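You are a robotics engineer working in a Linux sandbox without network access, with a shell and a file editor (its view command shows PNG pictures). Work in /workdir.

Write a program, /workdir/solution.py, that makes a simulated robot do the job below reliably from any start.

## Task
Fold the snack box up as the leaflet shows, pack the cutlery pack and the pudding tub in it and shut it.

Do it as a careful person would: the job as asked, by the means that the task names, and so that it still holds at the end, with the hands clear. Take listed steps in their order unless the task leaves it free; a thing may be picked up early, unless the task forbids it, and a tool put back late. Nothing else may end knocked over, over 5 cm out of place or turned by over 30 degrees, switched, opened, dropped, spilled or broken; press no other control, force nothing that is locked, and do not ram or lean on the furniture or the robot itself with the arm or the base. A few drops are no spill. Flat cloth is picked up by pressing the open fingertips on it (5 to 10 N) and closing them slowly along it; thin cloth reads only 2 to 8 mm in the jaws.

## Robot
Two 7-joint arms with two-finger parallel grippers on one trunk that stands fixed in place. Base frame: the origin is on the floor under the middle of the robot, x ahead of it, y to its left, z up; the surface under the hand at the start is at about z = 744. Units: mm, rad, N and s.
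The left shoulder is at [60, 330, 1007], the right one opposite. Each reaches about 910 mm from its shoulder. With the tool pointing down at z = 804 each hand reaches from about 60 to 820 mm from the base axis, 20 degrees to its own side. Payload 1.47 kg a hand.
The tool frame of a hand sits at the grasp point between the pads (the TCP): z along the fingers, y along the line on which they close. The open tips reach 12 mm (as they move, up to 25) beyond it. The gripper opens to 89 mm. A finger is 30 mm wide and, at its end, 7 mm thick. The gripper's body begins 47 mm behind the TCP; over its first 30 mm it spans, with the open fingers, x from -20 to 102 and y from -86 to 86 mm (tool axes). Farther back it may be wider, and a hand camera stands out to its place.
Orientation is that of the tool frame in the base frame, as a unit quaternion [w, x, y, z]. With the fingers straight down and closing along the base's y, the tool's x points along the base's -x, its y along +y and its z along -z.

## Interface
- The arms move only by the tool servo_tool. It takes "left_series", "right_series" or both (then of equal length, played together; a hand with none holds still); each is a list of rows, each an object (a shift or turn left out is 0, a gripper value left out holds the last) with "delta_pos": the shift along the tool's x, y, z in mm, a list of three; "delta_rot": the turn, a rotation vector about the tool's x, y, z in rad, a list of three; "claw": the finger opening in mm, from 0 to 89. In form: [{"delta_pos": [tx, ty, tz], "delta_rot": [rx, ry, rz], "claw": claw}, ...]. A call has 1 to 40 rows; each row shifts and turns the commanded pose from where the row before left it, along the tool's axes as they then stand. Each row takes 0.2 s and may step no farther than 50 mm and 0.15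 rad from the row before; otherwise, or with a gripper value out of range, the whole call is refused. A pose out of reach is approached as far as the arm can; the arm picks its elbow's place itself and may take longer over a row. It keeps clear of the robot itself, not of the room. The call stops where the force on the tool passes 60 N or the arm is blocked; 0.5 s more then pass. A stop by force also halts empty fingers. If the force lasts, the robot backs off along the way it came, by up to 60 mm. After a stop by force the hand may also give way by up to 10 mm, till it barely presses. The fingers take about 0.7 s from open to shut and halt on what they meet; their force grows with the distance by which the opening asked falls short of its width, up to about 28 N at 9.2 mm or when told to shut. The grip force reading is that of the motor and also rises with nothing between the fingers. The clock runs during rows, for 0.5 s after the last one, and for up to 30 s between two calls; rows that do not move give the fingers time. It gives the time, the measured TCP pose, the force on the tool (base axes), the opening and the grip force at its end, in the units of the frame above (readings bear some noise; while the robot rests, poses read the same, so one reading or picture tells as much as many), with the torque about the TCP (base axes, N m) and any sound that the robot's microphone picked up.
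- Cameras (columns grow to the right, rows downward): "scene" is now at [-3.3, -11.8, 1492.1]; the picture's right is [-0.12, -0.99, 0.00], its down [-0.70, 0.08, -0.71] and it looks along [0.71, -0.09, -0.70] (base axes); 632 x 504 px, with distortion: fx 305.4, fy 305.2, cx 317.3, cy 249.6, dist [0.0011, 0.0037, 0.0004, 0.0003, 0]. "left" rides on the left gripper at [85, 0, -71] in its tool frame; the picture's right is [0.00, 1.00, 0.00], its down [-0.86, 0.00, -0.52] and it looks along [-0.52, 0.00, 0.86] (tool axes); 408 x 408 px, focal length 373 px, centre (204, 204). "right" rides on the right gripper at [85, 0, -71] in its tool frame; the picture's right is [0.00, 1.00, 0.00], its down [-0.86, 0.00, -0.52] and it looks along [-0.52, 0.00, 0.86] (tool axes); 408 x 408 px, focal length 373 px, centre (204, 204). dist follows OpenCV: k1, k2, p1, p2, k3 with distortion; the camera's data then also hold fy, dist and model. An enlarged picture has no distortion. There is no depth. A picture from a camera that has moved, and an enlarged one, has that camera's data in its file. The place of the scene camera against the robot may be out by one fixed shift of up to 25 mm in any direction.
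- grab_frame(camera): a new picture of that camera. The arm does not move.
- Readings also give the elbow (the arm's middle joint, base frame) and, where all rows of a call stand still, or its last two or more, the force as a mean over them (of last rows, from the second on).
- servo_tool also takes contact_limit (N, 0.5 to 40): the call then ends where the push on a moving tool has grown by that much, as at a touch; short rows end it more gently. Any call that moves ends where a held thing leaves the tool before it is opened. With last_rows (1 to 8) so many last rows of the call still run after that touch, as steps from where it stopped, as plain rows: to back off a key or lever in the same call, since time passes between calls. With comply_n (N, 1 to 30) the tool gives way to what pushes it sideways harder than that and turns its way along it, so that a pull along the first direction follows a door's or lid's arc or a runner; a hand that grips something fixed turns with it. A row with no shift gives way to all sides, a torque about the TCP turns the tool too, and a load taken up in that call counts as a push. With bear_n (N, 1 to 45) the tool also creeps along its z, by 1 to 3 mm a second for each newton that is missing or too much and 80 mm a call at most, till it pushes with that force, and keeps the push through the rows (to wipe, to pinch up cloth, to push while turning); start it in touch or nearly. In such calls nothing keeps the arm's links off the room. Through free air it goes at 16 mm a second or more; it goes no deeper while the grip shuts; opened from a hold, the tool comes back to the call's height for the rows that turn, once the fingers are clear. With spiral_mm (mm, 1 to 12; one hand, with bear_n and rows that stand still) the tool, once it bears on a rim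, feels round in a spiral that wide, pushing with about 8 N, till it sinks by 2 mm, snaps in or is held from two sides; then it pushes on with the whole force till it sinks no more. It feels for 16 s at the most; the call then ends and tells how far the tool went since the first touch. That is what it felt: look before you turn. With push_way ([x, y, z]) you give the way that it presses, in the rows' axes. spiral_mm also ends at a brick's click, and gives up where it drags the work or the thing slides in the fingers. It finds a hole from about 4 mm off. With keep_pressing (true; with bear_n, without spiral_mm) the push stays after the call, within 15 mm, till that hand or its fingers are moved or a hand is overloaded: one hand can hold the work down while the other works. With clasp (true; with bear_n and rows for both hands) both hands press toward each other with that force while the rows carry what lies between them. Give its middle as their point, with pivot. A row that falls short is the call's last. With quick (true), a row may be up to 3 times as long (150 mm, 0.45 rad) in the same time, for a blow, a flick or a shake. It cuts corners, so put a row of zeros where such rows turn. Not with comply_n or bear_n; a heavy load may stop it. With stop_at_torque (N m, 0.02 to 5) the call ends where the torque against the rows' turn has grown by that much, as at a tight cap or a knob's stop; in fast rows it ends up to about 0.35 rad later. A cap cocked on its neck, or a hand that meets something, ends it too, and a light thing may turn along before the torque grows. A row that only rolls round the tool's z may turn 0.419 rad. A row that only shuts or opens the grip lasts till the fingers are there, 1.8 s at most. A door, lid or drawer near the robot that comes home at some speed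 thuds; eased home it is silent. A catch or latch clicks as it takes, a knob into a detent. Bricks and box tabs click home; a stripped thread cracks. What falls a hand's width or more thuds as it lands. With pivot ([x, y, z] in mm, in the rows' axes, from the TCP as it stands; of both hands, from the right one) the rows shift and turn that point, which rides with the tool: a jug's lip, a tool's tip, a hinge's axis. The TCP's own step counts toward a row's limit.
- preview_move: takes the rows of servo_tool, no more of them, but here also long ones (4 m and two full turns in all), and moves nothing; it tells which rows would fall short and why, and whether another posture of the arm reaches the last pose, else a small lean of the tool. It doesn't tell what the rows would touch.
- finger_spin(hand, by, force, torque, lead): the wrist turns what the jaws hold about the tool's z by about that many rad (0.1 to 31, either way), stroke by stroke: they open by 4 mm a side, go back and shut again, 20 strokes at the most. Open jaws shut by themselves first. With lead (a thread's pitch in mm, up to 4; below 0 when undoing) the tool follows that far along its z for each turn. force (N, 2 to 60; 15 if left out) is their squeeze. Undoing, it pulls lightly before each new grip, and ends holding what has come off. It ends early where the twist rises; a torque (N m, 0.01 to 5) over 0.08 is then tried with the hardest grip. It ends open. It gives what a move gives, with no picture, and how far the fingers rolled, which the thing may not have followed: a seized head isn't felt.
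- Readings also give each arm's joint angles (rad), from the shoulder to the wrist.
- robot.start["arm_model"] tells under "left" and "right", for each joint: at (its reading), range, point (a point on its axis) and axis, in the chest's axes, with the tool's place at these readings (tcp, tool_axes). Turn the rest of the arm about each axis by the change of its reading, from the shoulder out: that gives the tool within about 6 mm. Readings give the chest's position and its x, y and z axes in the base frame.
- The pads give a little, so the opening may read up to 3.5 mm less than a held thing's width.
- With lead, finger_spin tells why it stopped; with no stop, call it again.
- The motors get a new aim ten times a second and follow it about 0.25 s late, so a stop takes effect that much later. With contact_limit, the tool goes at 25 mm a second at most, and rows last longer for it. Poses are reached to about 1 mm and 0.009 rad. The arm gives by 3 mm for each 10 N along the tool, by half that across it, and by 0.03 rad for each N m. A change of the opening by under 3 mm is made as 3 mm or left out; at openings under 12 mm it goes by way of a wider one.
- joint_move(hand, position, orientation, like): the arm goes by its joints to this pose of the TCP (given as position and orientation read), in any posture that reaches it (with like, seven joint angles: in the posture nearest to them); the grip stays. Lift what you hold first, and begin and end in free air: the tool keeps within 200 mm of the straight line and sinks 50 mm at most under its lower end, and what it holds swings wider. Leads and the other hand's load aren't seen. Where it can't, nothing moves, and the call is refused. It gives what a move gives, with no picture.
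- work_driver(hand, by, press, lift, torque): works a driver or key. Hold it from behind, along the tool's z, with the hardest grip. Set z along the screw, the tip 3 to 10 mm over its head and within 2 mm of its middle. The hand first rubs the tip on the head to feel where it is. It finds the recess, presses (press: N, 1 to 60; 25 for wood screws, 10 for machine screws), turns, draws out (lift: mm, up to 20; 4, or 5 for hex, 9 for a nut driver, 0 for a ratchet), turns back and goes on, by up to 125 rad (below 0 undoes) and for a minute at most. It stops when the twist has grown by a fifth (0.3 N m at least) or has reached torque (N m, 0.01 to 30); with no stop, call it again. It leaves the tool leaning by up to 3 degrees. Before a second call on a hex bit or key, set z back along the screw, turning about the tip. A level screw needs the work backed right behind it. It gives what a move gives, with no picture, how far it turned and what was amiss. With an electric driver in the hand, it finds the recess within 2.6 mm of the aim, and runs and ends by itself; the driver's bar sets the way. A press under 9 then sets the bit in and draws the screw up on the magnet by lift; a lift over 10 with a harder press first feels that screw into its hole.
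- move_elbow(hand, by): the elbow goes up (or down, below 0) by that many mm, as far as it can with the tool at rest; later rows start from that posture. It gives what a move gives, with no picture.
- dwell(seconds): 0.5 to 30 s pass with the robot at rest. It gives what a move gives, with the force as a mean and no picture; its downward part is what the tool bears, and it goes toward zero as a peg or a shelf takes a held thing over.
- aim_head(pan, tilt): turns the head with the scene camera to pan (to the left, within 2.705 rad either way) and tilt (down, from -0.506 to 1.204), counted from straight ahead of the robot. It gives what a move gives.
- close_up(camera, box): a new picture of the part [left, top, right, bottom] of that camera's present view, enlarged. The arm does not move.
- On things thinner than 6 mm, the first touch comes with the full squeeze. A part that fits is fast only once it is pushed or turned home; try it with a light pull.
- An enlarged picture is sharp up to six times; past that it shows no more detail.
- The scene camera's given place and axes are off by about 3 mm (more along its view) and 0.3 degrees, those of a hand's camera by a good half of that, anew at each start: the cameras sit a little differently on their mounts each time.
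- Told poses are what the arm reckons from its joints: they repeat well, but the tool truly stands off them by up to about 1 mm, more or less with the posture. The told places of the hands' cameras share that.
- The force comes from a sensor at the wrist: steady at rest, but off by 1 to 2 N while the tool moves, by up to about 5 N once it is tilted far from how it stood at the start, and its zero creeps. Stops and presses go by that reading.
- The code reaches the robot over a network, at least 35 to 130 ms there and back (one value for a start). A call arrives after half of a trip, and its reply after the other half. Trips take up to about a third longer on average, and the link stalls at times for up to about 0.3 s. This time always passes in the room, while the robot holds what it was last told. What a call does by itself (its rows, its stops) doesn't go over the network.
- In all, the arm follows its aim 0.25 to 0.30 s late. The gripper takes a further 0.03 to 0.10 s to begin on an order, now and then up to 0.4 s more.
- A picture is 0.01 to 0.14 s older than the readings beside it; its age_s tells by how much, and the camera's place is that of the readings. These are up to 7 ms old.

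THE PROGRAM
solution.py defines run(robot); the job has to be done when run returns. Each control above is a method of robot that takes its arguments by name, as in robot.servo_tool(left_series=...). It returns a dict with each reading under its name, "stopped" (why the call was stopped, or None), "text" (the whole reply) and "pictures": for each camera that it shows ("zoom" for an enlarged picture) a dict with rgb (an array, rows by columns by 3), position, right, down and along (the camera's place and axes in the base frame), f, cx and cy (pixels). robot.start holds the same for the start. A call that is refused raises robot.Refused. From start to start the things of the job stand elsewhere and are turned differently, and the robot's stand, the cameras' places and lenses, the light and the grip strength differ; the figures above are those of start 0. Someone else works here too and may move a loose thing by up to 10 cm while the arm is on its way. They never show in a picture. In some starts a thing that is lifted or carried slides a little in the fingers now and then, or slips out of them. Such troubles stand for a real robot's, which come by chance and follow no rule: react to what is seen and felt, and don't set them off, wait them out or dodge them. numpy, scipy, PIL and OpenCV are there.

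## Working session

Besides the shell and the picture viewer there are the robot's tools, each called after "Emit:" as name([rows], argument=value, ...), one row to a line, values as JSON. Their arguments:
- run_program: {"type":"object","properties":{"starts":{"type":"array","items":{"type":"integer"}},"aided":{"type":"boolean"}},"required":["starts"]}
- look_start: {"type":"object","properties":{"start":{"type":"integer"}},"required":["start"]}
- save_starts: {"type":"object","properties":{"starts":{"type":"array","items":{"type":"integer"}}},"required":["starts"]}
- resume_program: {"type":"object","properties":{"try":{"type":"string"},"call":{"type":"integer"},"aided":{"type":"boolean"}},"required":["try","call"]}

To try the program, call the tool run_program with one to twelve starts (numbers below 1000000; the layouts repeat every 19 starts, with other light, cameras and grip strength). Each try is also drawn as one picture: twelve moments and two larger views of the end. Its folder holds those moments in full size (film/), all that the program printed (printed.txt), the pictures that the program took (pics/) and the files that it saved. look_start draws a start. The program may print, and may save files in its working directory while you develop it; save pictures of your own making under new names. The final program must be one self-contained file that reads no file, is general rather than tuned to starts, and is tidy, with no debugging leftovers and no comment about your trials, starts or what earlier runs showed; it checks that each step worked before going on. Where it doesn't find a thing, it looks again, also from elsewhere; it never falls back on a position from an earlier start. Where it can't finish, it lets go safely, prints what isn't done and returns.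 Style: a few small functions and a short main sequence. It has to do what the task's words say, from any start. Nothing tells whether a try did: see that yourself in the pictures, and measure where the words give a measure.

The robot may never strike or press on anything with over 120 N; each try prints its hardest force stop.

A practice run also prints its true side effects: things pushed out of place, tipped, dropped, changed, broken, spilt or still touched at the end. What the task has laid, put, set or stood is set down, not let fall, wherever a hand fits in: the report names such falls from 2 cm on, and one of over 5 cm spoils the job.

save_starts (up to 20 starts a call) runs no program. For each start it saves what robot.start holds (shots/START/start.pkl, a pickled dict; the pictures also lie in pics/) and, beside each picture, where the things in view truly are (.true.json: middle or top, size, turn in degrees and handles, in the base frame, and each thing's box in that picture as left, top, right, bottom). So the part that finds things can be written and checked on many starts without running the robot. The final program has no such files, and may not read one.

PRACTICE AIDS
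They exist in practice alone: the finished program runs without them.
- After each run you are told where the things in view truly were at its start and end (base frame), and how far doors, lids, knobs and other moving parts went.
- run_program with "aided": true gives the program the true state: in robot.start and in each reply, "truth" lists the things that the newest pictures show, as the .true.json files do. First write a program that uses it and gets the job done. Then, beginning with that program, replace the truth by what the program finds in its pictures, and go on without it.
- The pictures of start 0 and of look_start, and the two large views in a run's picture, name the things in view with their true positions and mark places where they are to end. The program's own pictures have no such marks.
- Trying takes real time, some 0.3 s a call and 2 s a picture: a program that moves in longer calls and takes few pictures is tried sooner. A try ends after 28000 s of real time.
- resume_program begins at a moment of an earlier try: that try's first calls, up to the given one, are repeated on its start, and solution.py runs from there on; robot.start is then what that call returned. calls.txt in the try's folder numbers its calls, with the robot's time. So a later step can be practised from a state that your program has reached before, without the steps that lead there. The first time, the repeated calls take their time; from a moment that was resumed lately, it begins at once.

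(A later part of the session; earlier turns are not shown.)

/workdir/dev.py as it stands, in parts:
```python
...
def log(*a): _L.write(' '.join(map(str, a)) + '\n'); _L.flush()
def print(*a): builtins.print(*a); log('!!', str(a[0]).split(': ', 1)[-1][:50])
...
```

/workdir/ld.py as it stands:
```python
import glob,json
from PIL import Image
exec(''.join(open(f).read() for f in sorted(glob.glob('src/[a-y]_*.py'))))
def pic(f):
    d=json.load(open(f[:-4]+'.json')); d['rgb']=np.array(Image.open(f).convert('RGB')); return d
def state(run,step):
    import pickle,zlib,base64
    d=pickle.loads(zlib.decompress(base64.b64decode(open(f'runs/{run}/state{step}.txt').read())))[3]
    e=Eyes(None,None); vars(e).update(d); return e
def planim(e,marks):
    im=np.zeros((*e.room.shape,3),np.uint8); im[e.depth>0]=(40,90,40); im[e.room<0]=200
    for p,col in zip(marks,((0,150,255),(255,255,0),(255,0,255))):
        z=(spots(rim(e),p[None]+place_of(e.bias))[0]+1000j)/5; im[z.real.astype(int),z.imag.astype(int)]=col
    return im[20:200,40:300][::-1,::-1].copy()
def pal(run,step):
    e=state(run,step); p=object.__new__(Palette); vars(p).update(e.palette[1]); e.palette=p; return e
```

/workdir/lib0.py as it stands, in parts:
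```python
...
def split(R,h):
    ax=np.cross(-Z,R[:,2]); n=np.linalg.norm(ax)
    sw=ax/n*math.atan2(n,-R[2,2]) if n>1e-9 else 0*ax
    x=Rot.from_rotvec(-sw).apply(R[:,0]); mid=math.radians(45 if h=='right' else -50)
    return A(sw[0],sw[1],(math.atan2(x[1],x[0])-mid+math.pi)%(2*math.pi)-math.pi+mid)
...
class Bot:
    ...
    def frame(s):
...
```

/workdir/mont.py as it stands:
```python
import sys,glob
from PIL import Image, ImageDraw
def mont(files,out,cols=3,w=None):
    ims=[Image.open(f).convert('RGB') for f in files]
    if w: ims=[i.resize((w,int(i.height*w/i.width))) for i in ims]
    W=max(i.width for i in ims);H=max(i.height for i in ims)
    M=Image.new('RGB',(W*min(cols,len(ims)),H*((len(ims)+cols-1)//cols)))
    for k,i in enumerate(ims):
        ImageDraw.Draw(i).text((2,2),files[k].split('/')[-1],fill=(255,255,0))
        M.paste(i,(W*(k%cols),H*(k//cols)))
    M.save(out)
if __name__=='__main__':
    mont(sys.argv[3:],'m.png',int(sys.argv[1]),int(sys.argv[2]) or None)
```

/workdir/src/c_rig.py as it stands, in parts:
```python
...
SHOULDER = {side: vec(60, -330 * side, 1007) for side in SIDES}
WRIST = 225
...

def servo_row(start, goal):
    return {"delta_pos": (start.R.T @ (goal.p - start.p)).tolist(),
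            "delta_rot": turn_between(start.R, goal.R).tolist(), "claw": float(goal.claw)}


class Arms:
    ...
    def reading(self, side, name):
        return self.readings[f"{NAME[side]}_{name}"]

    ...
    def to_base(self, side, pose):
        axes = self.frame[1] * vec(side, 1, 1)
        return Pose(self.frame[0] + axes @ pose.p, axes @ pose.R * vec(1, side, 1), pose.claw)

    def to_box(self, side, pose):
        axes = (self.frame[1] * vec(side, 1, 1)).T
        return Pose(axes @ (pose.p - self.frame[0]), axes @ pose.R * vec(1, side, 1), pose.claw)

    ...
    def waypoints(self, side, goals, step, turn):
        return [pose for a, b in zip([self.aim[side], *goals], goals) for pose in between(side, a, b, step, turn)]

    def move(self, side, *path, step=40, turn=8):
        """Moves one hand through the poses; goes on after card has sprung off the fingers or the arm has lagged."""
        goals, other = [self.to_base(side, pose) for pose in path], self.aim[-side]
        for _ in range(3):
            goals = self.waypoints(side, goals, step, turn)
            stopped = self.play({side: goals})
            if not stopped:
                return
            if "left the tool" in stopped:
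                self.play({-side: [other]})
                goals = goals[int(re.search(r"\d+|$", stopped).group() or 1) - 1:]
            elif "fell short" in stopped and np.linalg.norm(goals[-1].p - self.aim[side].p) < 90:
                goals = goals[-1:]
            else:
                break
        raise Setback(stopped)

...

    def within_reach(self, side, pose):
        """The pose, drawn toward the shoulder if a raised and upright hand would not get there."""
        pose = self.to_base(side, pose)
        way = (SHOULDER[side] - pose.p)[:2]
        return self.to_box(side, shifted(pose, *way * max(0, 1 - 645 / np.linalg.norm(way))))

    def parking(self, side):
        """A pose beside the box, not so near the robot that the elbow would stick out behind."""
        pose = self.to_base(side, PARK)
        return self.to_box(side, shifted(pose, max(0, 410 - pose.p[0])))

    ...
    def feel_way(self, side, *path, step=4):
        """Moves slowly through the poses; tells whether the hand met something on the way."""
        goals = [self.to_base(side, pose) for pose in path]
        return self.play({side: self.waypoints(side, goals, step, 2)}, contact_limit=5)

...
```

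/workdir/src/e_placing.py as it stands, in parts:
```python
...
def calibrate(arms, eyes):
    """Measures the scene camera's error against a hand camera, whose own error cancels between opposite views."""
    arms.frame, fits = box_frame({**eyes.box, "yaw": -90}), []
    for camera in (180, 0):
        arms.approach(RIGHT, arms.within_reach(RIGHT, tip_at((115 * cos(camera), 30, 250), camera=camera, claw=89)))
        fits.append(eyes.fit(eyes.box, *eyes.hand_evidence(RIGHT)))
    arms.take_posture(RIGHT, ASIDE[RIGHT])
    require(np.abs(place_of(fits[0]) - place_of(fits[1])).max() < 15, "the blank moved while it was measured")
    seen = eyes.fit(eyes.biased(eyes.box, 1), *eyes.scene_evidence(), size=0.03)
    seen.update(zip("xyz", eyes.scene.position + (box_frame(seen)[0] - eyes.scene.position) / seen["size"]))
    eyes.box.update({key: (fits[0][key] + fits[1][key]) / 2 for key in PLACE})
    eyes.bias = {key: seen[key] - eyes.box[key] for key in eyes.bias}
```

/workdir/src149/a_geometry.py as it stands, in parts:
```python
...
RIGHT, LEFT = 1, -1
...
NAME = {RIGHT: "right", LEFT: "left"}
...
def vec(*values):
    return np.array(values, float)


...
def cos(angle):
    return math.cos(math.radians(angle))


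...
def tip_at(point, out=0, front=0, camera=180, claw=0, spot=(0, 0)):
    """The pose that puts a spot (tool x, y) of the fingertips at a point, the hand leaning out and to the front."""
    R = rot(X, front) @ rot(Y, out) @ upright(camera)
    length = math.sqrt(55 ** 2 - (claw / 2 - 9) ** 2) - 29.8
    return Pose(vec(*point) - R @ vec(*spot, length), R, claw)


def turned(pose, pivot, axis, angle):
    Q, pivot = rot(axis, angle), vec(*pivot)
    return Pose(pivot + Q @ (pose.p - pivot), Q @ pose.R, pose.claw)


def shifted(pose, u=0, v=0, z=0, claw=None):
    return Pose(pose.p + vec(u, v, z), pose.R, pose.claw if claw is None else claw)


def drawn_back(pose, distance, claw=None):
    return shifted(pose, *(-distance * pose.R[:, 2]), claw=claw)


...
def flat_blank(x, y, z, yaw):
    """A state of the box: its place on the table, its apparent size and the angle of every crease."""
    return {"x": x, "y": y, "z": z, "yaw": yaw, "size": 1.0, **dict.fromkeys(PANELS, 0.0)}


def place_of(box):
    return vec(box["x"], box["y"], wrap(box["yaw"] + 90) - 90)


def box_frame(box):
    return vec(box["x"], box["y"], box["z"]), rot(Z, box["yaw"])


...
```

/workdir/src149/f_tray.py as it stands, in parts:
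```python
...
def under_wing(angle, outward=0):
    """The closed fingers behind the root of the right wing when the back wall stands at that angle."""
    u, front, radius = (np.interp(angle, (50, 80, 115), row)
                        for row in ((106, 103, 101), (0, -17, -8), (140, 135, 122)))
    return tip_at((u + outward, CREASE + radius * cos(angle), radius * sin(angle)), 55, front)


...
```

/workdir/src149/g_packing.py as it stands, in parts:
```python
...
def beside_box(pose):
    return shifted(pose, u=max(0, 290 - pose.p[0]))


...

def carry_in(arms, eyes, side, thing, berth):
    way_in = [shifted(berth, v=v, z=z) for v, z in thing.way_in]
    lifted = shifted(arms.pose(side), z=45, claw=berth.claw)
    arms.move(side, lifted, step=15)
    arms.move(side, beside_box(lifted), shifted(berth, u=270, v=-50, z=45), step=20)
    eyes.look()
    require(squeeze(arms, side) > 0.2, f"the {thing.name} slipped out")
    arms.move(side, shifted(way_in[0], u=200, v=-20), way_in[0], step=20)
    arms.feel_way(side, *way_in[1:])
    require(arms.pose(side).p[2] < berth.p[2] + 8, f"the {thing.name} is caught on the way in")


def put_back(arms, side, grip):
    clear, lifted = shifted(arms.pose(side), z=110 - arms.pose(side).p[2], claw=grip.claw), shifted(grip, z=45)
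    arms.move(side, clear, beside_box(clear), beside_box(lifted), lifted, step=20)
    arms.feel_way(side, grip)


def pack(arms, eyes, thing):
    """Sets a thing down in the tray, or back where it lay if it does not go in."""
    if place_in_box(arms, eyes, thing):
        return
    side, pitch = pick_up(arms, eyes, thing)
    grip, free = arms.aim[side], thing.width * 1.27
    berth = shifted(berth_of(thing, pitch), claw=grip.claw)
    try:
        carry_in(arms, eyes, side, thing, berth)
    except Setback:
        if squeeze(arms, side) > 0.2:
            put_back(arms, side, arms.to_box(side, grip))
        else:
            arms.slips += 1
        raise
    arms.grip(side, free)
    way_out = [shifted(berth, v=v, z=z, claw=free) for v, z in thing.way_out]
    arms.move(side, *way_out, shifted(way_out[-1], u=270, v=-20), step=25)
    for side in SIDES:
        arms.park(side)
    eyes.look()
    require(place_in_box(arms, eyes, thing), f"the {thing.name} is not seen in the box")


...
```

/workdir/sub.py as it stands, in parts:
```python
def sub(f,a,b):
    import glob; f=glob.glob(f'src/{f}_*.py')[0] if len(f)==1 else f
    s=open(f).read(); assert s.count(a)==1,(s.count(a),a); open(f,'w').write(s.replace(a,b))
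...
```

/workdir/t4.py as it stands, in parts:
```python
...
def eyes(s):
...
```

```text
truly, at the start (base frame, mm): snack box middle [558.0, -281.0, 737.0], turned -85.0 degrees; cutlery pack middle [785.0, -23.0, 753.0], turned 150.0 degrees; snack box inside top [562.0, -280.0, 738.0], turned -85.0 degrees; pudding tub middle [649.0, -36.0, 763.0], turned 63.0 degrees; snack box left inner wall middle [540.0, -83.0, 737.0], turned to -0.0 degrees (shut 90.0, open 0.0); snack box left wall top middle [543.0, -116.0, 737.0], turned to -0.0 degrees (shut 90.0, open 0.0); snack box left outer wall middle [546.0, -149.0, 737.0], turned to -0.0 degrees (shut 90.0, open 0.0); snack box left front ear middle [459.0, -165.0, 737.0], turned to -0.0 degrees (shut 90.0, open 0.0); snack box left back ear middle [634.0, -149.0, 737.0], turned to -0.0 degrees (shut 90.0, open 0.0); white kitchen board middle [735.0, -42.0, 741.0], turned 62.0 degrees; snack box front wall middle [469.0, -289.0, 737.0], turned to -0.0 degrees (shut 90.0, open 0.0); snack box right front ear middle [481.0, -413.0, 737.0], turned to 0.0 degrees (shut 90.0, open 0.0); snack box left lid wing middle [726.0, -149.0, 737.0], turned to -0.1 degrees (shut 90.0, open 0.0); snack box right outer wall middle [570.0, -412.0, 737.0], turned to 0.0 degrees (shut 90.0, open 0.0); snack box right wall top middle [573.0, -445.0, 737.0], turned to -0.0 degrees (shut 90.0, open 0.0); snack box right inner wall middle [575.0, -478.0, 737.0], turned to -0.0 degrees (shut 90.0, open 0.0)
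truly, at the end (base frame, mm): snack box middle [497.0, -263.0, 737.0], turned -94.0 degrees; cutlery pack middle [785.0, -31.0, 752.0], turned 151.0 degrees; snack box inside top [501.0, -264.0, 738.0], turned -94.0 degrees; pudding tub middle [649.0, -47.0, 762.0], turned 62.0 degrees; snack box left lid wing middle [564.0, -152.0, 858.0], turned to 0.7 degrees (shut 90.0, open 0.0); snack box right lid wing middle [549.0, -383.0, 858.0], turned to -0.2 degrees (shut 90.0, open 0.0); snack box left wall top middle [503.0, -165.0, 799.0], turned to 88.5 degrees (shut 90.0, open 0.0); snack box right wall top middle [490.0, -362.0, 799.0], turned to 88.9 degrees (shut 90.0, open 0.0); snack box left outer wall middle [503.0, -163.0, 768.0], turned to 89.6 degrees (shut 90.0, open 0.0); snack box right outer wall middle [490.0, -364.0, 768.0], turned to 89.6 degrees (shut 90.0, open 0.0); snack box right inner wall middle [490.0, -359.0, 769.0], turned to 90.4 degrees (shut 90.0, open 0.0); snack box tuck flap middle [557.0, -267.0, 942.0], turned to -0.2 degrees (shut 90.0, open 0.0); snack box lid middle [556.0, -267.0, 856.0], turned to 0.3 degrees (shut 90.0, open 0.0); white kitchen board middle [736.0, -52.0, 740.0], turned 63.0 degrees; snack box front wall middle [438.0, -259.0, 768.0], turned to 89.1 degrees (shut 90.0, open 0.0); snack box back wall middle [555.0, -267.0, 768.0], turned to 89.3 degrees (shut 90.0, open 0.0)
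truly, parts that move: snack box left inner wall turns from 90 (shut) to 0 (open) degrees: -0 at the start, -0.2 to 106 on the way, 90.8 at the end; snack box left wall top turns from 90 (shut) to 0 (open) degrees: -0 at the start, -0.3 to 103.3 on the way, 88.5 at the end; snack box left outer wall turns from 90 (shut) to 0 (open) degrees: -0 at the start, -3.3 to 90.6 on the way, 89.6 at the end; snack box left front ear turns from 90 (shut) to 0 (open) degrees: -0 at the start, -18.9 to 160 on the way, 89.5 at the end; snack box left back ear turns from 90 (shut) to 0 (open) degrees: -0 at the start, -13 to 159.7 on the way, 89.5 at the end; snack box front wall turns from 90 (shut) to 0 (open) degrees: -0 at the start, -0 to 146.1 on the way, 89.1 at the end; snack box right front ear turns from 90 (shut) to 0 (open) degrees: 0 at the start, -18.9 to 159.7 on the way, 89.5 at the end; snack box left lid wing turns from 90 (shut) to 0 (open) degrees: -0.1 at the start, -0.1 to 0.8 on the way, 0.7 at the end
Trying to pack the cutlery pack: stopped in row 19 (left hand): the arm was blocked (hand on something outside); the commanded pose is now the measured one.
Trying to pack the cutlery pack: stopped in row 19 (left hand): the arm was blocked (hand on something outside); the commanded pose is now the measured one.
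Trying to pack the cutlery pack: stopped in row 19 (left hand): the arm was blocked (hand on something outside); the commanded pose is now the measured one.
Trying to pack the cutlery pack: stopped in row 19 (left hand): the arm was blocked (forearm on something outside); the commanded pose is now the measured one.
Trying to pack the cutlery pack: stopped in row 19 (left hand): the arm was blocked (forearm on something outside); the commanded pose is now the measured one.

start 236: the program ran to its end; ended at 1157 s after 579 calls; force stops 0; side effects: none; picture: runs/152_start236/film.png
truly, at the start (base frame, mm): snack box middle [562.0, -78.0, 740.0], turned -115.0 degrees; cutlery pack middle [658.0, 341.0, 755.0], turned -62.0 degrees; snack box inside top [565.0, -79.0, 741.0], turned -115.0 degrees; pudding tub middle [780.0, 278.0, 765.0], turned -150.0 degrees; snack box front wall middle [481.0, -41.0, 740.0], turned to 0.0 degrees (shut 90.0, open 0.0); snack box right front ear middle [430.0, -154.0, 740.0], turned to -0.0 degrees (shut 90.0, open 0.0); snack box right outer wall middle [507.0, -198.0, 740.0], turned to -0.0 degrees (shut 90.0, open 0.0); snack box right wall top middle [493.0, -228.0, 740.0], turned to -0.0 degrees (shut 90.0, open 0.0); snack box back wall middle [643.0, -115.0, 740.0], turned to -0.0 degrees (shut 90.0, open 0.0); snack box right inner wall middle [480.0, -258.0, 740.0], turned to -0.0 degrees (shut 90.0, open 0.0); snack box left front ear middle [533.0, 72.0, 740.0], turned to -0.0 degrees (shut 90.0, open 0.0); snack box right back ear middle [590.0, -227.0, 740.0], turned to 0.0 degrees (shut 90.0, open 0.0); snack box left outer wall middle [617.0, 43.0, 740.0], turned to -0.0 degrees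 (shut 90.0, open 0.0); snack box left wall top middle [630.0, 73.0, 740.0], turned to 0.0 degrees (shut 90.0, open 0.0); snack box left back ear middle [693.0, -1.0, 740.0], turned to 0.0 degrees (shut 90.0, open 0.0); snack box lid middle [724.0, -151.0, 740.0], turned to -0.0 degrees (shut 90.0, open 0.0)
truly, at the end (base frame, mm): snack box middle [574.0, -160.0, 740.0], turned -93.0 degrees; cutlery pack middle [610.0, -160.0, 749.0], turned -92.0 degrees; pudding tub middle [566.0, -158.0, 759.0], turned -150.0 degrees; snack box right wall top middle [569.0, -259.0, 802.0], turned to 89.4 degrees (shut 90.0, open 0.0); snack box left wall top middle [579.0, -62.0, 802.0], turned to 88.4 degrees (shut 90.0, open 0.0); snack box right outer wall middle [569.0, -261.0, 771.0], turned to 89.6 degrees (shut 90.0, open 0.0); snack box left outer wall middle [579.0, -60.0, 771.0], turned to 89.6 degrees (shut 90.0, open 0.0); snack box right inner wall middle [569.0, -256.0, 771.0], turned to 90.0 degrees (shut 90.0, open 0.0); snack box right lid wing middle [569.0, -251.0, 777.0], turned to 95.5 degrees (shut 90.0, open 0.0); snack box left inner wall middle [579.0, -65.0, 772.0], turned to 90.9 degrees (shut 90.0, open 0.0); snack box left lid wing middle [578.0, -70.0, 777.0], turned to 95.8 degrees (shut 90.0, open 0.0); white kitchen board middle [710.0, 330.0, 743.0], turned -150.0 degrees; snack box lid middle [574.0, -160.0, 800.0], turned to 91.0 degrees (shut 90.0, open 0.0); snack box front wall middle [515.0, -157.0, 771.0], turned to 89.4 degrees (shut 90.0, open 0.0); snack box tuck flap middle [517.0, -158.0, 770.0], turned to 88.6 degrees (shut 90.0, open 0.0); snack box back wall middle [632.0, -164.0, 771.0], turned to 91.0 degrees (shut 90.0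, open 0.0)
truly, parts that move: snack box front wall turns from 90 (shut) to 0 (open) degrees: 0 at the start, 0 to 145.1 on the way, 89.4 at the end; snack box right front ear turns from 90 (shut) to 0 (open) degrees: -0 at the start, -14.5 to 160.3 on the way, 89.5 at the end; snack box right outer wall turns from 90 (shut) to 0 (open) degrees: -0 at the start, -0 to 90.6 on the way, 89.6 at the end; snack box right wall top turns from 90 (shut) to 0 (open) degrees: -0 at the start, -0 to 102.8 on the way, 89.4 at the end; snack box back wall turns from 90 (shut) to 0 (open) degrees: -0 at the start, -0 to 93.1 on the way, 91 at the end; snack box right inner wall turns from 90 (shut) to 0 (open) degrees: -0 at the start, -0 to 106.2 on the way, 90 at the end; snack box left front ear turns from 90 (shut) to 0 (open) degrees: -0 at the start, -14.5 to 159.5 on the way, 89.6 at the end; snack box right back ear turns from 90 (shut) to 0 (open) degrees: 0 at the start, -1.3 to 152.4 on the way, 89.5 at the end

start 237: the program ran to its end; ended at 1204 s after 591 calls; force stops 0; side effects: none; picture: runs/152_start237/film.png
truly, at the start (base frame, mm): snack box middle [439.0, -170.0, 742.0], turned -31.0 degrees; cutlery pack middle [537.0, 278.0, 758.0], turned 154.0 degrees; snack box inside top [441.0, -166.0, 743.0], turned -31.0 degrees; pudding tub middle [401.0, 256.0, 767.0], turned 66.0 degrees; white kitchen board middle [489.0, 255.0, 745.0], turned 66.0 degrees; snack box tuck flap middle [574.0, 56.0, 742.0], turned to -0.0 degrees (shut 90.0, open 0.0); snack box back wall middle [485.0, -93.0, 742.0], turned to -0.0 degrees (shut 90.0, open 0.0); snack box front wall middle [393.0, -247.0, 742.0], turned to 0.0 degrees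 (shut 90.0, open 0.0); snack box left outer wall middle [326.0, -102.0, 742.0], turned to -0.0 degrees (shut 90.0, open 0.0); snack box right outer wall middle [553.0, -237.0, 742.0], turned to -0.0 degrees (shut 90.0, open 0.0); snack box left back ear middle [377.0, -31.0, 742.0], turned to 0.0 degrees (shut 90.0, open 0.0); snack box left front ear middle [287.0, -182.0, 742.0], turned to -0.0 degrees (shut 90.0, open 0.0); snack box left wall top middle [297.0, -85.0, 742.0], turned to -0.0 degrees (shut 90.0, open 0.0); snack box right back ear middle [591.0, -158.0, 742.0], turned to 0.0 degrees (shut 90.0, open 0.0); snack box right front ear middle [501.0, -309.0, 742.0], turned to -0.0 degrees (shut 90.0, open 0.0); snack box lid middle [530.0, -17.0, 742.0], turned to 0.0 degrees (shut 90.0, open 0.0)
truly, at the end (base frame, mm): snack box middle [513.0, -181.0, 742.0], turned -101.0 degrees; cutlery pack middle [549.0, -187.0, 752.0], turned 82.0 degrees; pudding tub middle [505.0, -178.0, 761.0], turned -52.0 degrees; snack box right wall top middle [495.0, -278.0, 804.0], turned to 89.1 degrees (shut 90.0, open 0.0); snack box left wall top middle [532.0, -84.0, 804.0], turned to 88.5 degrees (shut 90.0, open 0.0); white kitchen board middle [489.0, 255.0, 745.0], turned 66.0 degrees; snack box right outer wall middle [494.0, -280.0, 773.0], turned to 89.6 degrees (shut 90.0, open 0.0); snack box left outer wall middle [532.0, -82.0, 773.0], turned to 89.6 degrees (shut 90.0, open 0.0); snack box right inner wall middle [495.0, -275.0, 774.0], turned to 90.3 degrees (shut 90.0, open 0.0); snack box right lid wing middle [496.0, -269.0, 779.0], turned to 95.6 degrees (shut 90.0, open 0.0); snack box left inner wall middle [531.0, -87.0, 774.0], turned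 to 90.9 degrees (shut 90.0, open 0.0); snack box left lid wing middle [529.0, -92.0, 779.0], turned to 95.4 degrees (shut 90.0, open 0.0); snack box lid middle [513.0, -181.0, 802.0], turned to 91.0 degrees (shut 90.0, open 0.0); snack box front wall middle [455.0, -170.0, 773.0], turned to 89.4 degrees (shut 90.0, open 0.0); snack box tuck flap middle [457.0, -170.0, 772.0], turned to 88.6 degrees (shut 90.0, open 0.0); leaflet middle [842.0, -14.0, 874.0], turned -86.0 degrees
truly, parts that move: snack box tuck flap turns from 90 (shut) to 0 (open) degrees: -0 at the start, -2 to 117.1 on the way, 88.6 at the end; snack box back wall turns from 90 (shut) to 0 (open) degrees: -0 at the start, -0 to 91.9 on the way, 91 at the end; snack box front wall turns from 90 (shut) to 0 (open) degrees: 0 at the start, 0 to 147.1 on the way, 89.4 at the end; snack box left outer wall turns from 90 (shut) to 0 (open) degrees: -0 at the start, -0.1 to 90.5 on the way, 89.6 at the end; snack box right outer wall turns from 90 (shut) to 0 (open) degrees: -0 at the start, -0 to 90.6 on the way, 89.6 at the end; snack box left back ear turns from 90 (shut) to 0 (open) degrees: 0 at the start, -11.8 to 156.4 on the way, 89.8 at the end; snack box left front ear turns from 90 (shut) to 0 (open) degrees: -0 at the start, -21.9 to 159.9 on the way, 89.9 at the end; snack box left wall top turns from 90 (shut) to 0 (open) degrees: -0 at the start, -0.4 to 102.8 on the way, 88.5 at the end
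Trying to turn the right ears in: the ears or the side wall sprang back.
```

```bash
cd /workdir && cat src/[a-y]_*.py > solution.py; cut -c1-170 runs/152_start233/log.txt | grep -v "attempt+" | sed -n '4,26p'; echo; sed -n '/\[7\]/,/\[8\]/p;/\[12\]/,$p' runs/152_start235/log.txt | cut -c1-190 | head -16; cat runs/152_*/log.txt | grep near | awk '{k=$2" "$3; if($4>m[k])m[k]=$4; n[k]++} END{for(k in m)print k,n[k],m[k]}'; for d in runs/1[34]*_start{5,24,43,62,81,100,214}; do [ -f $d/log.txt ] && echo $d $(grep "route to" $d/log.txt | cut -d']' -f1 | tr -s ' ' | tr '\n' ' '); done 2>/dev/null; sed -n '136,165p' src/f_tray.py
```

```text
#17 t=34 [3] raise the front wall
  box 550 -376 -106.5 err -0.7 1.2 -0.8 z-0.2
  route to [ 538. -295. -100.] 23 [70. 70.] 0
  box 549 -344 -105.1 err -1.6 1.9 -0.5 z-0.2
  box 544 -301 -101.7 err -0.6 1.2 -0.6 z-0.2
  box 544 -294 -101.3 err -0.4 1.5 -0.4 z-0.2
  box 540 -288 -101.1 err -0.4 0.9 -0.9 z-0.2
  stop#66 fold_front_wall+16 stopped in row 4 (right hand): the held thing left the tool; the commanded pose is now the
  box 546 -287 -103.1 err -2.0 1.7 -0.5 z-0.2 front=90/82
#71 t=136 [4] slide the blank within easy reach
  box 546 -288 -103.1 err -2.0 1.3 -0.5 z-0.2
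  route to [ 538. -265.  -95.] 10 [70. 70.] 0
  box 536 -264 -95.0 err -1.7 2.4 -0.6 z-0.2
  box 536 -265 -94.8 err -2.1 1.4 -0.3 z-0.2
  bias {'x': 0.1, 'y': -7.4, 'yaw': 0.3, 'z': 26.7}
#96 t=183 [5] break the back crease
  box 536 -265 -94.7 err -10.8 2.6 -0.4 z-30.2 front=84/71
#116 t=224 [6] raise the back wall
  near#123 fold_back_wall+2 left 16 F 22
  short#124 lift_lid+1 [191. 197.  36.] [198. 186.  76.] [-0.6  1.5  0.6  0.3  0.3  1.7 -1.9] [ 320. -474.  989.] [-0. -1. -0.] t: 238.9
  short#125 lift_lid+1 [191. 197.  36.] [194. 187.  64.] [-0.6  1.5  0.6  0.3  0.3  1.7 -1.9] [ 321. -471.  981.] [-0. -0. -0.] t: 240.4
  short#126 lift_lid+1 [191. 197.  36.] [193. 188.  60.] [-0.6  1.5  0.6  0.3  0.3  1.7 -1.9] [ 320. -472.  982.] [-0. -0. -0.] t: 241.2
!! the right hand fell short.

#184 t=364 [7] slide the blank in front of the robot
  route to [ 496. -265.  -95.] 10 [70. 70.] 0
  box 497 -265 -94.7 err -0.1 -0.4 0.1 z-0.1 back=84 Rfe=0/-7 Lfe=0/-7
#194 t=381 [8] turn the left ears in
#313 t=699 [12] pack the cutlery pack
  in box None [-256.  278.   16.] 65
  down 170 [-0.  -1.6] 1
  down 48 None None
  down 170 [-0.5 -2.2] 1
  grip 31.86>32.1 in 72 [0.  0.1 0.1 1.3 1.3] Fz -0.80
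  stop#403 carry_in+4 stopped in row 19 (left hand): the arm was blocked (hand on something outside); the comman [-0.3  0.5  0.9  2.3  0.2  0.3 -1.3] [ 227.  342. 1253.]
  squeeze 1.00 Fz -1.60 at [ 12.   1. -21.]
!! stopped in row 19 (left hand): the arm was blocked
  box 498 -264 -93.6 err 0.8 -0.9 0.1 z-0.1 back=90
  in box None [-256.  277.   16.] 66
  down 170 [-0.5 -1.8] 1
attempt+10 left 5 17
drag+10 right 1 13
fold_back_wall+2 left 13 16
drag+10 left 1 13
def lift_lid(arms):
    arms.approach(RIGHT, shifted(under_wing(9, 75), v=-20, z=90), under_wing(9, 65))
    arms.move(RIGHT, *map(under_wing, (9, 20, 35, 50, 65, 80, 95, 110, 118)), step=15)
    arms.wait(5)
    arms.move(RIGHT, under_wing(100), under_wing(80), under_wing(62, 8), step=8)
    arms.park(RIGHT, under_wing(55, 110))


def lid_grip(angle):
    """The jaws on the lid's corner, across the right wing, when the back wall stands at that angle."""
    return turned(tip_at((79, CREASE, 160), 66, spot=(-15, 0)), (0, CREASE, CARD), X, angle - 90)


def fold_back_wall(arms, eyes):
    """Lifts the lid until the back wall stands by itself, then bends that well past upright."""
    arms.press(LEFT, spread_hold(199, 8, -33), 22)
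    eyes.settle(0, "base")
    for _ in range(3):
        if eyes.box["back"] < 53:
            lift_lid(arms)
            eyes.look("back")
    angle = eyes.box["back"]
    require(angle > 45, "the back wall sank down again")
    start = shifted(lid_grip(angle), claw=64)
    arms.approach(RIGHT, swung_out(start, 90), swung_out(start, 45))
    arms.move(RIGHT, start, shifted(lid_grip(angle + 5), claw=30), step=15)
    require(0.8 < arms.grip(RIGHT, 0) < 6, "the lid is not in the jaws")
    swing = [lid_grip(step) for step in range(92, 153, 10)]
    arms.move(RIGHT, *swing, step=15)
    arms.wait(20)
```

```bash
cd /workdir && sed -n '/\[12\]/,$p' runs/152_start235/log.txt | grep "stop#" | sed 's/.*comman//;s/.*comm//' ; ls runs/152_start235/pics | grep png | awk -F_ '$1>360 && $1<470' | tr '\n' ' '; ls runs/152_start235/film; ls -d runs/*_start{7,26,45,64,83,102,216} 2>/dev/null | tail -5; P=runs/152_start235; python3 mont.py 2 520 $P/pics/005_scene.png $(ls $P/film/* | sed -n '8p;10p') $(ls $P/pics/*left.png | sed -n '5p')
```

```text
 [-0.3  0.5  0.9  2.3  0.2  0.3 -1.3] [ 227.  342. 1253.]
 [-0.3  0.5  0.9  2.3  0.2  0.3 -1.3] [ 228.  342. 1252.]
 [-0.3  0.5  0.8  2.2  0.2  0.3 -1.3] [ 230.  341. 1251.]
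  stop#735 carry_in+4 stopped in row 19 (left hand): the arm was blocked (forearm on something outside); the com [-0.3  0.4  0.9  2.3  0.3  0.3 -1.3] [ 222.  344. 1256.]
  stop#849 carry_in+4 stopped in row 19 (left hand): the arm was blocked (forearm on something outside); the com [-0.3  0.5  0.9  2.3  0.3  0.3 -1.3] [ 222.  343. 1256.]
362_zoom.png 369_left.png 371_left.png 373_left.png 456_left.png 00_0s.png
01_39s.png
02_81s.png
03_125s.png
04_190s.png
05_299s.png
06_484s.png
07_636s.png
08_783s.png
09_915s.png
10_1130s.png
11_1379s.png
runs/085_start7
runs/118_start45
runs/125_start83
runs/127_start83
runs/137_start216
```

View /workdir/m.png

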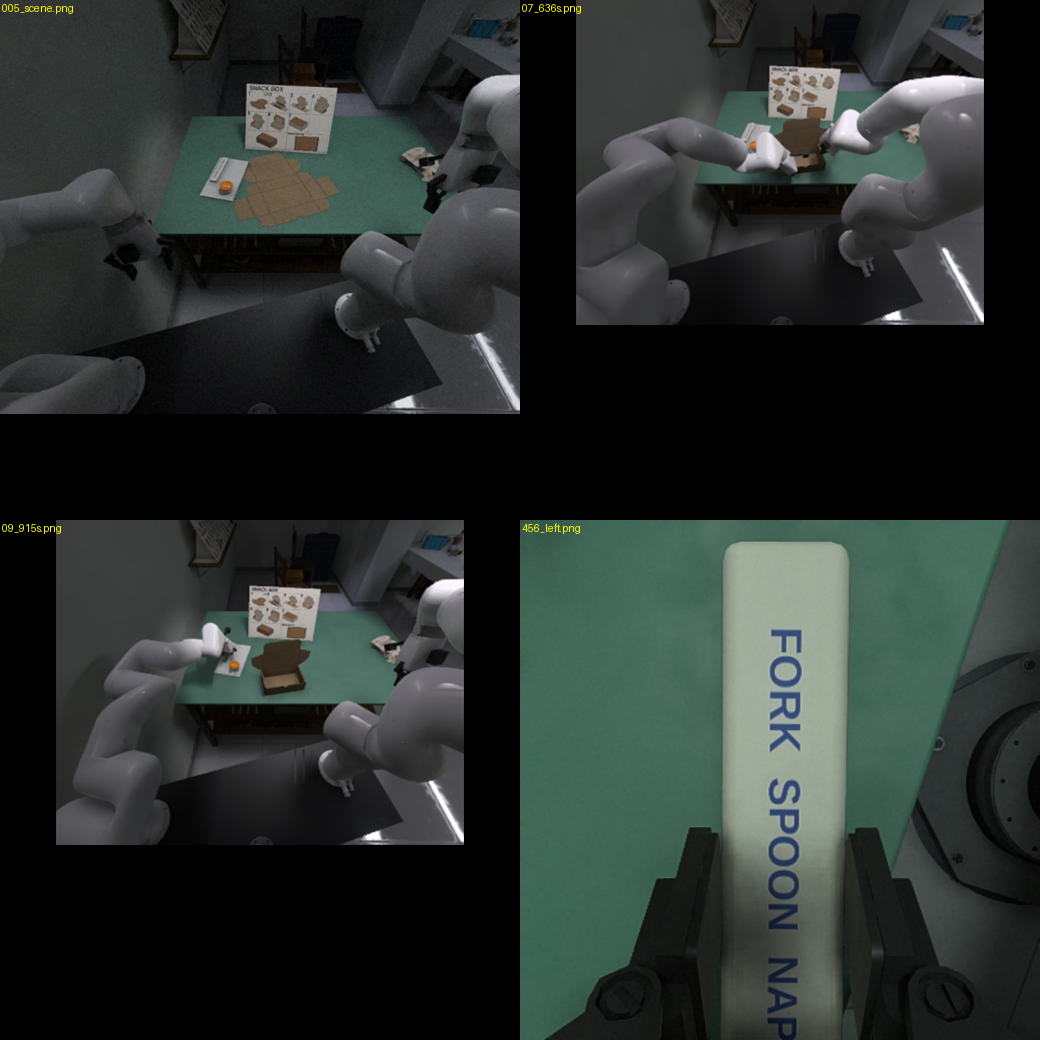

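```bash
cd /workdir && cat > t34.py <<'E'
from ld import *
e=state('152_start235',12); print(e.table[:,:2].round())
for n in ('373','456'):
    d=pic(f'runs/152_start235/pics/{n}_left.png'); A=vec(d['right'],d['down'],d['along']); C=vec((0,1,0),(-.857,0,-.515),(-.515,0,.857)); R=A.T@C; p=vec(*d['position'])-R@vec(85,0,-71)
    print(p.round(),R[:,2].round(2),'wrist',(p-225*R[:,2]).round())
t=e.table[:,:2]; a,b=t[3],t[2]; u=(b-a)/np.linalg.norm(b-a); n=vec(-u[1],u[0])
print('beyond table end: wrist',((p-225*R[:,2])[:2]-a)@n,'elbow',(vec(227,342)-a)@n,'shoulder',(vec(60,330)-a)@n)
for d in sorted(glob.glob('runs/152_*'))+sorted(glob.glob('runs/13[2-5]_*')):
    try: e=state(d[5:],12)
    except Exception: continue
    t=e.table[:,:2]; a,b=t[3],t[2]; u=(b-a)/np.linalg.norm(b-a); n=vec(-u[1],u[0])
    print(int(d.split('start')[1])%19,round((vec(60,330)-a)@n),round((place_of(e.box)[:2]-a)@n),end=' | ')
E
python3 t34.py; grep -h END runs/152*/log.txt | cut -c1-100
```

```text
[[  175. -1030.]
 [ 1026. -1246.]
 [ 1362.    75.]
 [  510.   291.]]
[779. -22. 944.] [ 0.45 -0.22 -0.87] wrist [ 679.   29. 1139.]
[488.  18. 813.] [ 0.03 -0.47 -0.88] wrist [ 481.  122. 1012.]
beyond table end: wrist -170.6830707102458 elbow -20.254854748779962 shoulder -72.99322321527643
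14 -122 -672 | 15 -188 -739 | 1 -257 -651 | 2 -144 -658 | 3 -99 -561 | 4 -154 -562 | 6 -127 -690 | 7 -73 -541 | 8 -180 -728 | 9 -118 -677 | 10 -188 -570 | 14 -114 -676 | 15 -172 -743 | 16 -76 -557 | 18 -147 -634 | 0 -220 -636 | 1 -272 -658 | 6 -120 -682 | 11 -112 -509 | 3 -90 -553 | END #570 t=1118 pack+19=85 calibrate+4=92 calibrate+6=92
END #578 t=1121 pack+19=145 feel_table+4=152 feel_table+5=152
END #587 t=1150 pack+19=106 pack+17=200 fold_front_wall+15=226
END #580 t=1177 pack+19=50 pack+17=110 calibrate+4=119
END #611 t=1160 pack+19=68 feel_table+4=82 feel_table+5=82
END #603 t=1148 fold_wing+9=126 feel_table+4=143 feel_table+5=143
END #703 t=1239 hold_board+6=91 search_table+5=92 drag+6=95
END #579 t=1157 pack+19=135 feel_table+4=148 feel_table+5=148
END #591 t=1204 fold_front_wall+15=89 feel_table+4=91 feel_table+5=91
```

```bash
cd /workdir && cp -r src src152 && python3 - <<'E'
from sub import *
s=open('src/c_rig.py').read(); a=s.index('    def within_reach'); b=s.index('    def parking'); open('src/c_rig.py','w').write(s[:a]+s[b:])
sub('e','arms.within_reach(RIGHT, tip_at((115 * cos(camera), 30, 250), camera=camera, claw=89))','tip_at((115 * cos(camera), 30, 250), camera=camera, claw=89)')
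sub('c','''def servo_row(start, goal):''','''def within_reach(side, pose):
    """The pose, leant a little about the fingertips if the wrist would be too far from the shoulder."""
    tip, wrist = drawn_back(pose, -20).p, drawn_back(pose, WRIST).p
    axis = np.cross(wrist - tip, SHOULDER[side] - tip)
    angle = np.interp(np.linalg.norm(wrist - SHOULDER[side]), (700, 732), (0, 8))
    return turned(pose, tip, axis / np.linalg.norm(axis), angle)


def servo_row(start, goal):''')
sub('c','''        goals, other = [self.to_base(side, pose) for pose in path], self.aim[-side]''','''        goals, other = [within_reach(side, self.to_base(side, pose)) for pose in path], self.aim[-side]''')
sub('c','''        goals = [self.to_base(side, pose) for pose in path]
''','''        goals = [within_reach(side, self.to_base(side, pose)) for pose in path]
''')
sub('g','''def carry_in(arms, eyes, side, thing, berth):''','''def travel(arms, eyes, side, *path):
    """Moves gently and in stages, raising the elbow whenever it swings out toward the wall at the table's left end."""
    near, far = eyes.table[3], eyes.table[2]
    inward = np.cross(far - near, Z) / np.linalg.norm(far - near)
    goals = arms.waypoints(side, [arms.to_base(side, pose) for pose in path], 20, 7)
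    for stage in range(0, len(goals), 5):
        if (arms.reading(side, "elbow") - near) @ inward < 100:
            arms.call("move_elbow", hand=NAME[side], by=60)
        arms.move(side, *(arms.to_box(side, goal) for goal in goals[stage:stage + 5]))


def carry_in(arms, eyes, side, thing, berth):''')
sub('g','''    arms.move(side, beside_box(lifted), shifted(berth, u=270, v=-50, z=45), step=20)''','''    travel(arms, eyes, side, beside_box(lifted), shifted(berth, u=270, v=-50, z=45))''')
sub('g','''    arms.move(side, clear, beside_box(clear), beside_box(lifted), lifted, step=20)''','''    travel(arms, eyes, side, clear, beside_box(clear), beside_box(lifted), lifted)''')
sub('g','''    arms.move(side, *way_out, shifted(way_out[-1], u=270, v=-20), step=25)
''','''    travel(arms, eyes, side, *way_out, shifted(way_out[-1], u=270, v=-20), arms.parking(side))
''')
E
grep -n "travel" src/*.py | cut -c1-110; grep -n "def rot" -A3 src/a_geometry.py; grep -n "def drawn_back" -A3 src/a_geometry.py
cat > extra.py <<'E'
_tr = travel
def travel(a, e, side, *p):
    near, far = e.table[3], e.table[2]; inward = np.cross(far - near, Z) / np.linalg.norm(far - near); G = []; c = a.call
    def call(tool, **k):
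        r = c(tool, **k); G.append(('^' if tool == 'move_elbow' else '') + '%d' % ((a.reading(side, 'elbow') - near) @ inward)); return r
    a.call = call
    try: _tr(a, e, side, *p)
    finally: del a.call; log('  gaps', *G)
E
sh build.sh 14 152_start235 12
```

```text
src/e_placing.py:90:    travel = np.abs(spots(points, places) - spots(points, place_of(eyes.box)[None]))
src/e_placing.py:92:            + 0.02 * travel.mean(1) + 0.12 * (travel * (gaps < TOUCH)).max(1)
src/e_placing.py:120:    travel = np.append(0, np.linalg.norm(np.diff(places, axis=0) * (1, 1, 3), axis=1).cum
src/e_placing.py:121:    marks = np.linspace(0, travel[-1], 2 + int(travel[-1] / 4))
src/e_placing.py:122:    return np.column_stack([np.interp(marks, travel, column) for column in places.T])
src/g_packing.py:126:def travel(arms, eyes, side, *path):
src/g_packing.py:141:    travel(arms, eyes, side, beside_box(lifted), shifted(berth, u=270, v=-50, z=45))
src/g_packing.py:151:    travel(arms, eyes, side, clear, beside_box(clear), beside_box(lifted), lifted)
src/g_packing.py:172:    travel(arms, eyes, side, *way_out, shifted(way_out[-1], u=270, v=-20), arms.parking(s
58:def rot(axis, angle):
59-    return cv2.Rodrigues(axis * math.radians(angle))[0]
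60-
61-
87:def drawn_back(pose, distance, claw=None):
88-    return shifted(pose, *(-distance * pose.R[:, 2]), claw=claw)
89-
90-
#313 t=699 [12] pack the cutlery pack
```

```bash
cd /workdir && sed -i 's/\btravel(/move_in_stages(/' src/g_packing.py && sed -i 's/\btravel\b/move_in_stages/g' extra.py && sed -i 's/put_back(arms, side,/put_back(arms, eyes, side,/' src/g_packing.py && grep -n "put_back\|move_in_stages" src/g_packing.py | cut -c1-125 && awk 'length>120' src/*.py && sh build.sh 14 152_start235 12 && python3 - <<'E'
from ld import *
a=object.__new__(Arms); a.frame=box_frame(flat_blank(536,-265,751,-95))
for p in (under_wing(9,65),under_wing(9),under_wing(20),shifted(under_wing(9, 75), v=-20, z=90)):
    p=a.to_base(RIGHT,p); q=within_reach(RIGHT,p); print([round(np.linalg.norm(drawn_back(x,WRIST).p-SHOULDER[RIGHT])) for x in (p,q)],(q.p-p.p).round(1),(q.R[:,2]@a.frame[1]).round(2),(q.R[:,0]@a.frame[1]).round(2))
E
```

```text
126:def move_in_stages(arms, eyes, side, *path):
141:    move_in_stages(arms, eyes, side, beside_box(lifted), shifted(berth, u=270, v=-50, z=45))
149:def put_back(arms, eyes, side, grip):
151:    move_in_stages(arms, eyes, side, clear, beside_box(clear), beside_box(lifted), lifted)
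166:            put_back(arms, eyes, side, arms.to_box(side, grip))
172:    move_in_stages(arms, eyes, side, *way_out, shifted(way_out[-1], u=270, v=-20), arms.parking(side))
#313 t=699 [12] pack the cutlery pack
[723, 699] [-1.9  0.6  0.5] [-0.8  0.1 -0.6] [-0.6  0.   0.8]
[702, 700] [-0.2  0.   0. ] [-0.82  0.01 -0.58] [-0.58  0.    0.82]
[693, 693] [0. 0. 0.] [-0.82  0.   -0.57] [-0.57  0.    0.82]
[703, 700] [-0.3  0.1  0.1] [-0.82  0.01 -0.58] [-0.58  0.    0.82]
```

Emit:
resume_program(try="152_start235", call=313, aided=true)

```text
start 235: the program ran to its end; ended at 1050 s after 283 calls; force stops 0; side effects: none; picture: runs/153_start235/film.png
truly, at the start (base frame, mm): snack box middle [558.0, -281.0, 737.0], turned -85.0 degrees; cutlery pack middle [785.0, -23.0, 753.0], turned 150.0 degrees; snack box inside top [562.0, -280.0, 738.0], turned -85.0 degrees; pudding tub middle [649.0, -36.0, 763.0], turned 63.0 degrees; snack box left inner wall middle [540.0, -83.0, 737.0], turned to -0.0 degrees (shut 90.0, open 0.0); snack box left wall top middle [543.0, -116.0, 737.0], turned to -0.0 degrees (shut 90.0, open 0.0); snack box left outer wall middle [546.0, -149.0, 737.0], turned to -0.0 degrees (shut 90.0, open 0.0); snack box left front ear middle [459.0, -165.0, 737.0], turned to -0.0 degrees (shut 90.0, open 0.0); snack box left back ear middle [634.0, -149.0, 737.0], turned to -0.0 degrees (shut 90.0, open 0.0); white kitchen board middle [735.0, -42.0, 741.0], turned 62.0 degrees; snack box front wall middle [469.0, -289.0, 737.0], turned to -0.0 degrees (shut 90.0, open 0.0); snack box right front ear middle [481.0, -413.0, 737.0], turned to 0.0 degrees (shut 90.0, open 0.0); snack box left lid wing middle [726.0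, -149.0, 737.0], turned to -0.1 degrees (shut 90.0, open 0.0); snack box right outer wall middle [570.0, -412.0, 737.0], turned to 0.0 degrees (shut 90.0, open 0.0); snack box right wall top middle [573.0, -445.0, 737.0], turned to -0.0 degrees (shut 90.0, open 0.0); snack box right inner wall middle [575.0, -478.0, 737.0], turned to -0.0 degrees (shut 90.0, open 0.0)
truly, at the end (base frame, mm): snack box middle [501.0, -248.0, 737.0], turned -97.0 degrees; cutlery pack middle [537.0, -253.0, 746.0], turned 85.0 degrees; snack box inside top [505.0, -248.0, 738.0], turned -97.0 degrees; pudding tub middle [494.0, -248.0, 756.0], turned 89.0 degrees; snack box right lid wing middle [547.0, -370.0, 858.0], turned to -0.2 degrees (shut 90.0, open 0.0); snack box left lid wing middle [575.0, -140.0, 858.0], turned to 0.7 degrees (shut 90.0, open 0.0); snack box left wall top middle [513.0, -150.0, 799.0], turned to 88.7 degrees (shut 90.0, open 0.0); snack box right wall top middle [489.0, -346.0, 799.0], turned to 88.9 degrees (shut 90.0, open 0.0); snack box left front ear middle [480.0, -146.0, 767.0], turned to 89.5 degrees (shut 90.0, open 0.0); snack box left outer wall middle [513.0, -148.0, 768.0], turned to 89.6 degrees (shut 90.0, open 0.0); snack box right outer wall middle [488.0, -348.0, 768.0], turned to 89.6 degrees (shut 90.0, open 0.0); snack box right inner wall middle [489.0, -343.0, 769.0], turned to 90.4 degrees (shut 90.0, open 0.0); snack box tuck flap middle [563.0, -256.0, 942.0], turned to -0.2 degrees (shut 90.0, open 0.0); snack box lid middle [561.0, -255.0, 856.0], turned to -1.0 degrees (shut 90.0, open 0.0); white kitchen board middle [741.0, -45.0, 740.0], turned 64.0 degrees; snack box front wall middle [442.0, -241.0, 768.0], turned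 to 89.4 degrees (shut 90.0, open 0.0)
truly, parts that move: snack box left inner wall turns from 90 (shut) to 0 (open) degrees: -0 at the start, -0.2 to 106 on the way, 90.8 at the end; snack box left wall top turns from 90 (shut) to 0 (open) degrees: -0 at the start, -0.3 to 103.3 on the way, 88.7 at the end; snack box left outer wall turns from 90 (shut) to 0 (open) degrees: -0 at the start, -3.3 to 90.6 on the way, 89.6 at the end; snack box left front ear turns from 90 (shut) to 0 (open) degrees: -0 at the start, -18.9 to 160 on the way, 89.5 at the end; snack box left back ear turns from 90 (shut) to 0 (open) degrees: -0 at the start, -13 to 159.7 on the way, 89.5 at the end; snack box front wall turns from 90 (shut) to 0 (open) degrees: -0 at the start, -0 to 146.1 on the way, 89.4 at the end; snack box right front ear turns from 90 (shut) to 0 (open) degrees: 0 at the start, -18.9 to 159.7 on the way, 89.5 at the end; snack box left lid wing turns from 90 (shut) to 0 (open) degrees: -0.1 at the start, -0.1 to 0.8 on the way, 0.7 at the end
```

```bash
cd /workdir; cut -c1-150 runs/153_start235/log.txt
```

```text
#313 t=0 [12] pack the cutlery pack
  in box None [-256.  278.   16.] 65
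  down 170 [ 0.3 -1.7] 1
  down 48 None None
  down 170 [-0.3 -1.6] 1
  grip 31.80>32.1 in 57 [0.  0.2 0.1 1.1 1.1] Fz -0.40
  gaps 102 67 ^66 35 ^50 36
  box 497 -264 -93.5 err 0.7 -1.1 0.3 z-0.1 back=90/89
  squeeze 1.12 Fz -1.70 at [ 12.  -0. -22.]
  gaps 156 108 70 ^97 78 ^78 83 ^83 86 ^86 87
  box 502 -249 -96.9 err 0.9 -0.8 0.3 z-0.1 back=89
  in box [  2. -12.] [  2. -11.  10.] 1
#421 t=826 [13] make room for the tub
  box 502 -248 -96.8 err 0.8 -0.5 0.1 z-0.1 back=89
  in box [ 1. 35.] [ 0. 36. 10.] 2
#438 t=861 [14] pack the pudding tub
  in box None [-223.  127.   26.] -20
  down 170 [ 0.2 -0.8] 4
  down 48 [ 0.1 -1.1] 0
  grip 54.21>54.3 in 117 [0.7 0.5 0.3 1.2 0.8] Fz -0.20
  gaps 128 171 204
  box 501 -249 -96.6 err 0.3 -0.7 0.3 z-0.1 back=89/89
  squeeze 0.72 Fz -0.40 at [ -0.   6. -14.]
  gaps 307 271 222 159 54 ^54 29
  box 502 -248 -96.7 err 0.8 -0.5 0.4 z-0.1 back=89
  in box [  0. -11.] [ 0. -8. 20.] 6
END #596 t=1050 pack+19=29 move_in_stages+8=30 squeeze+4=36
```

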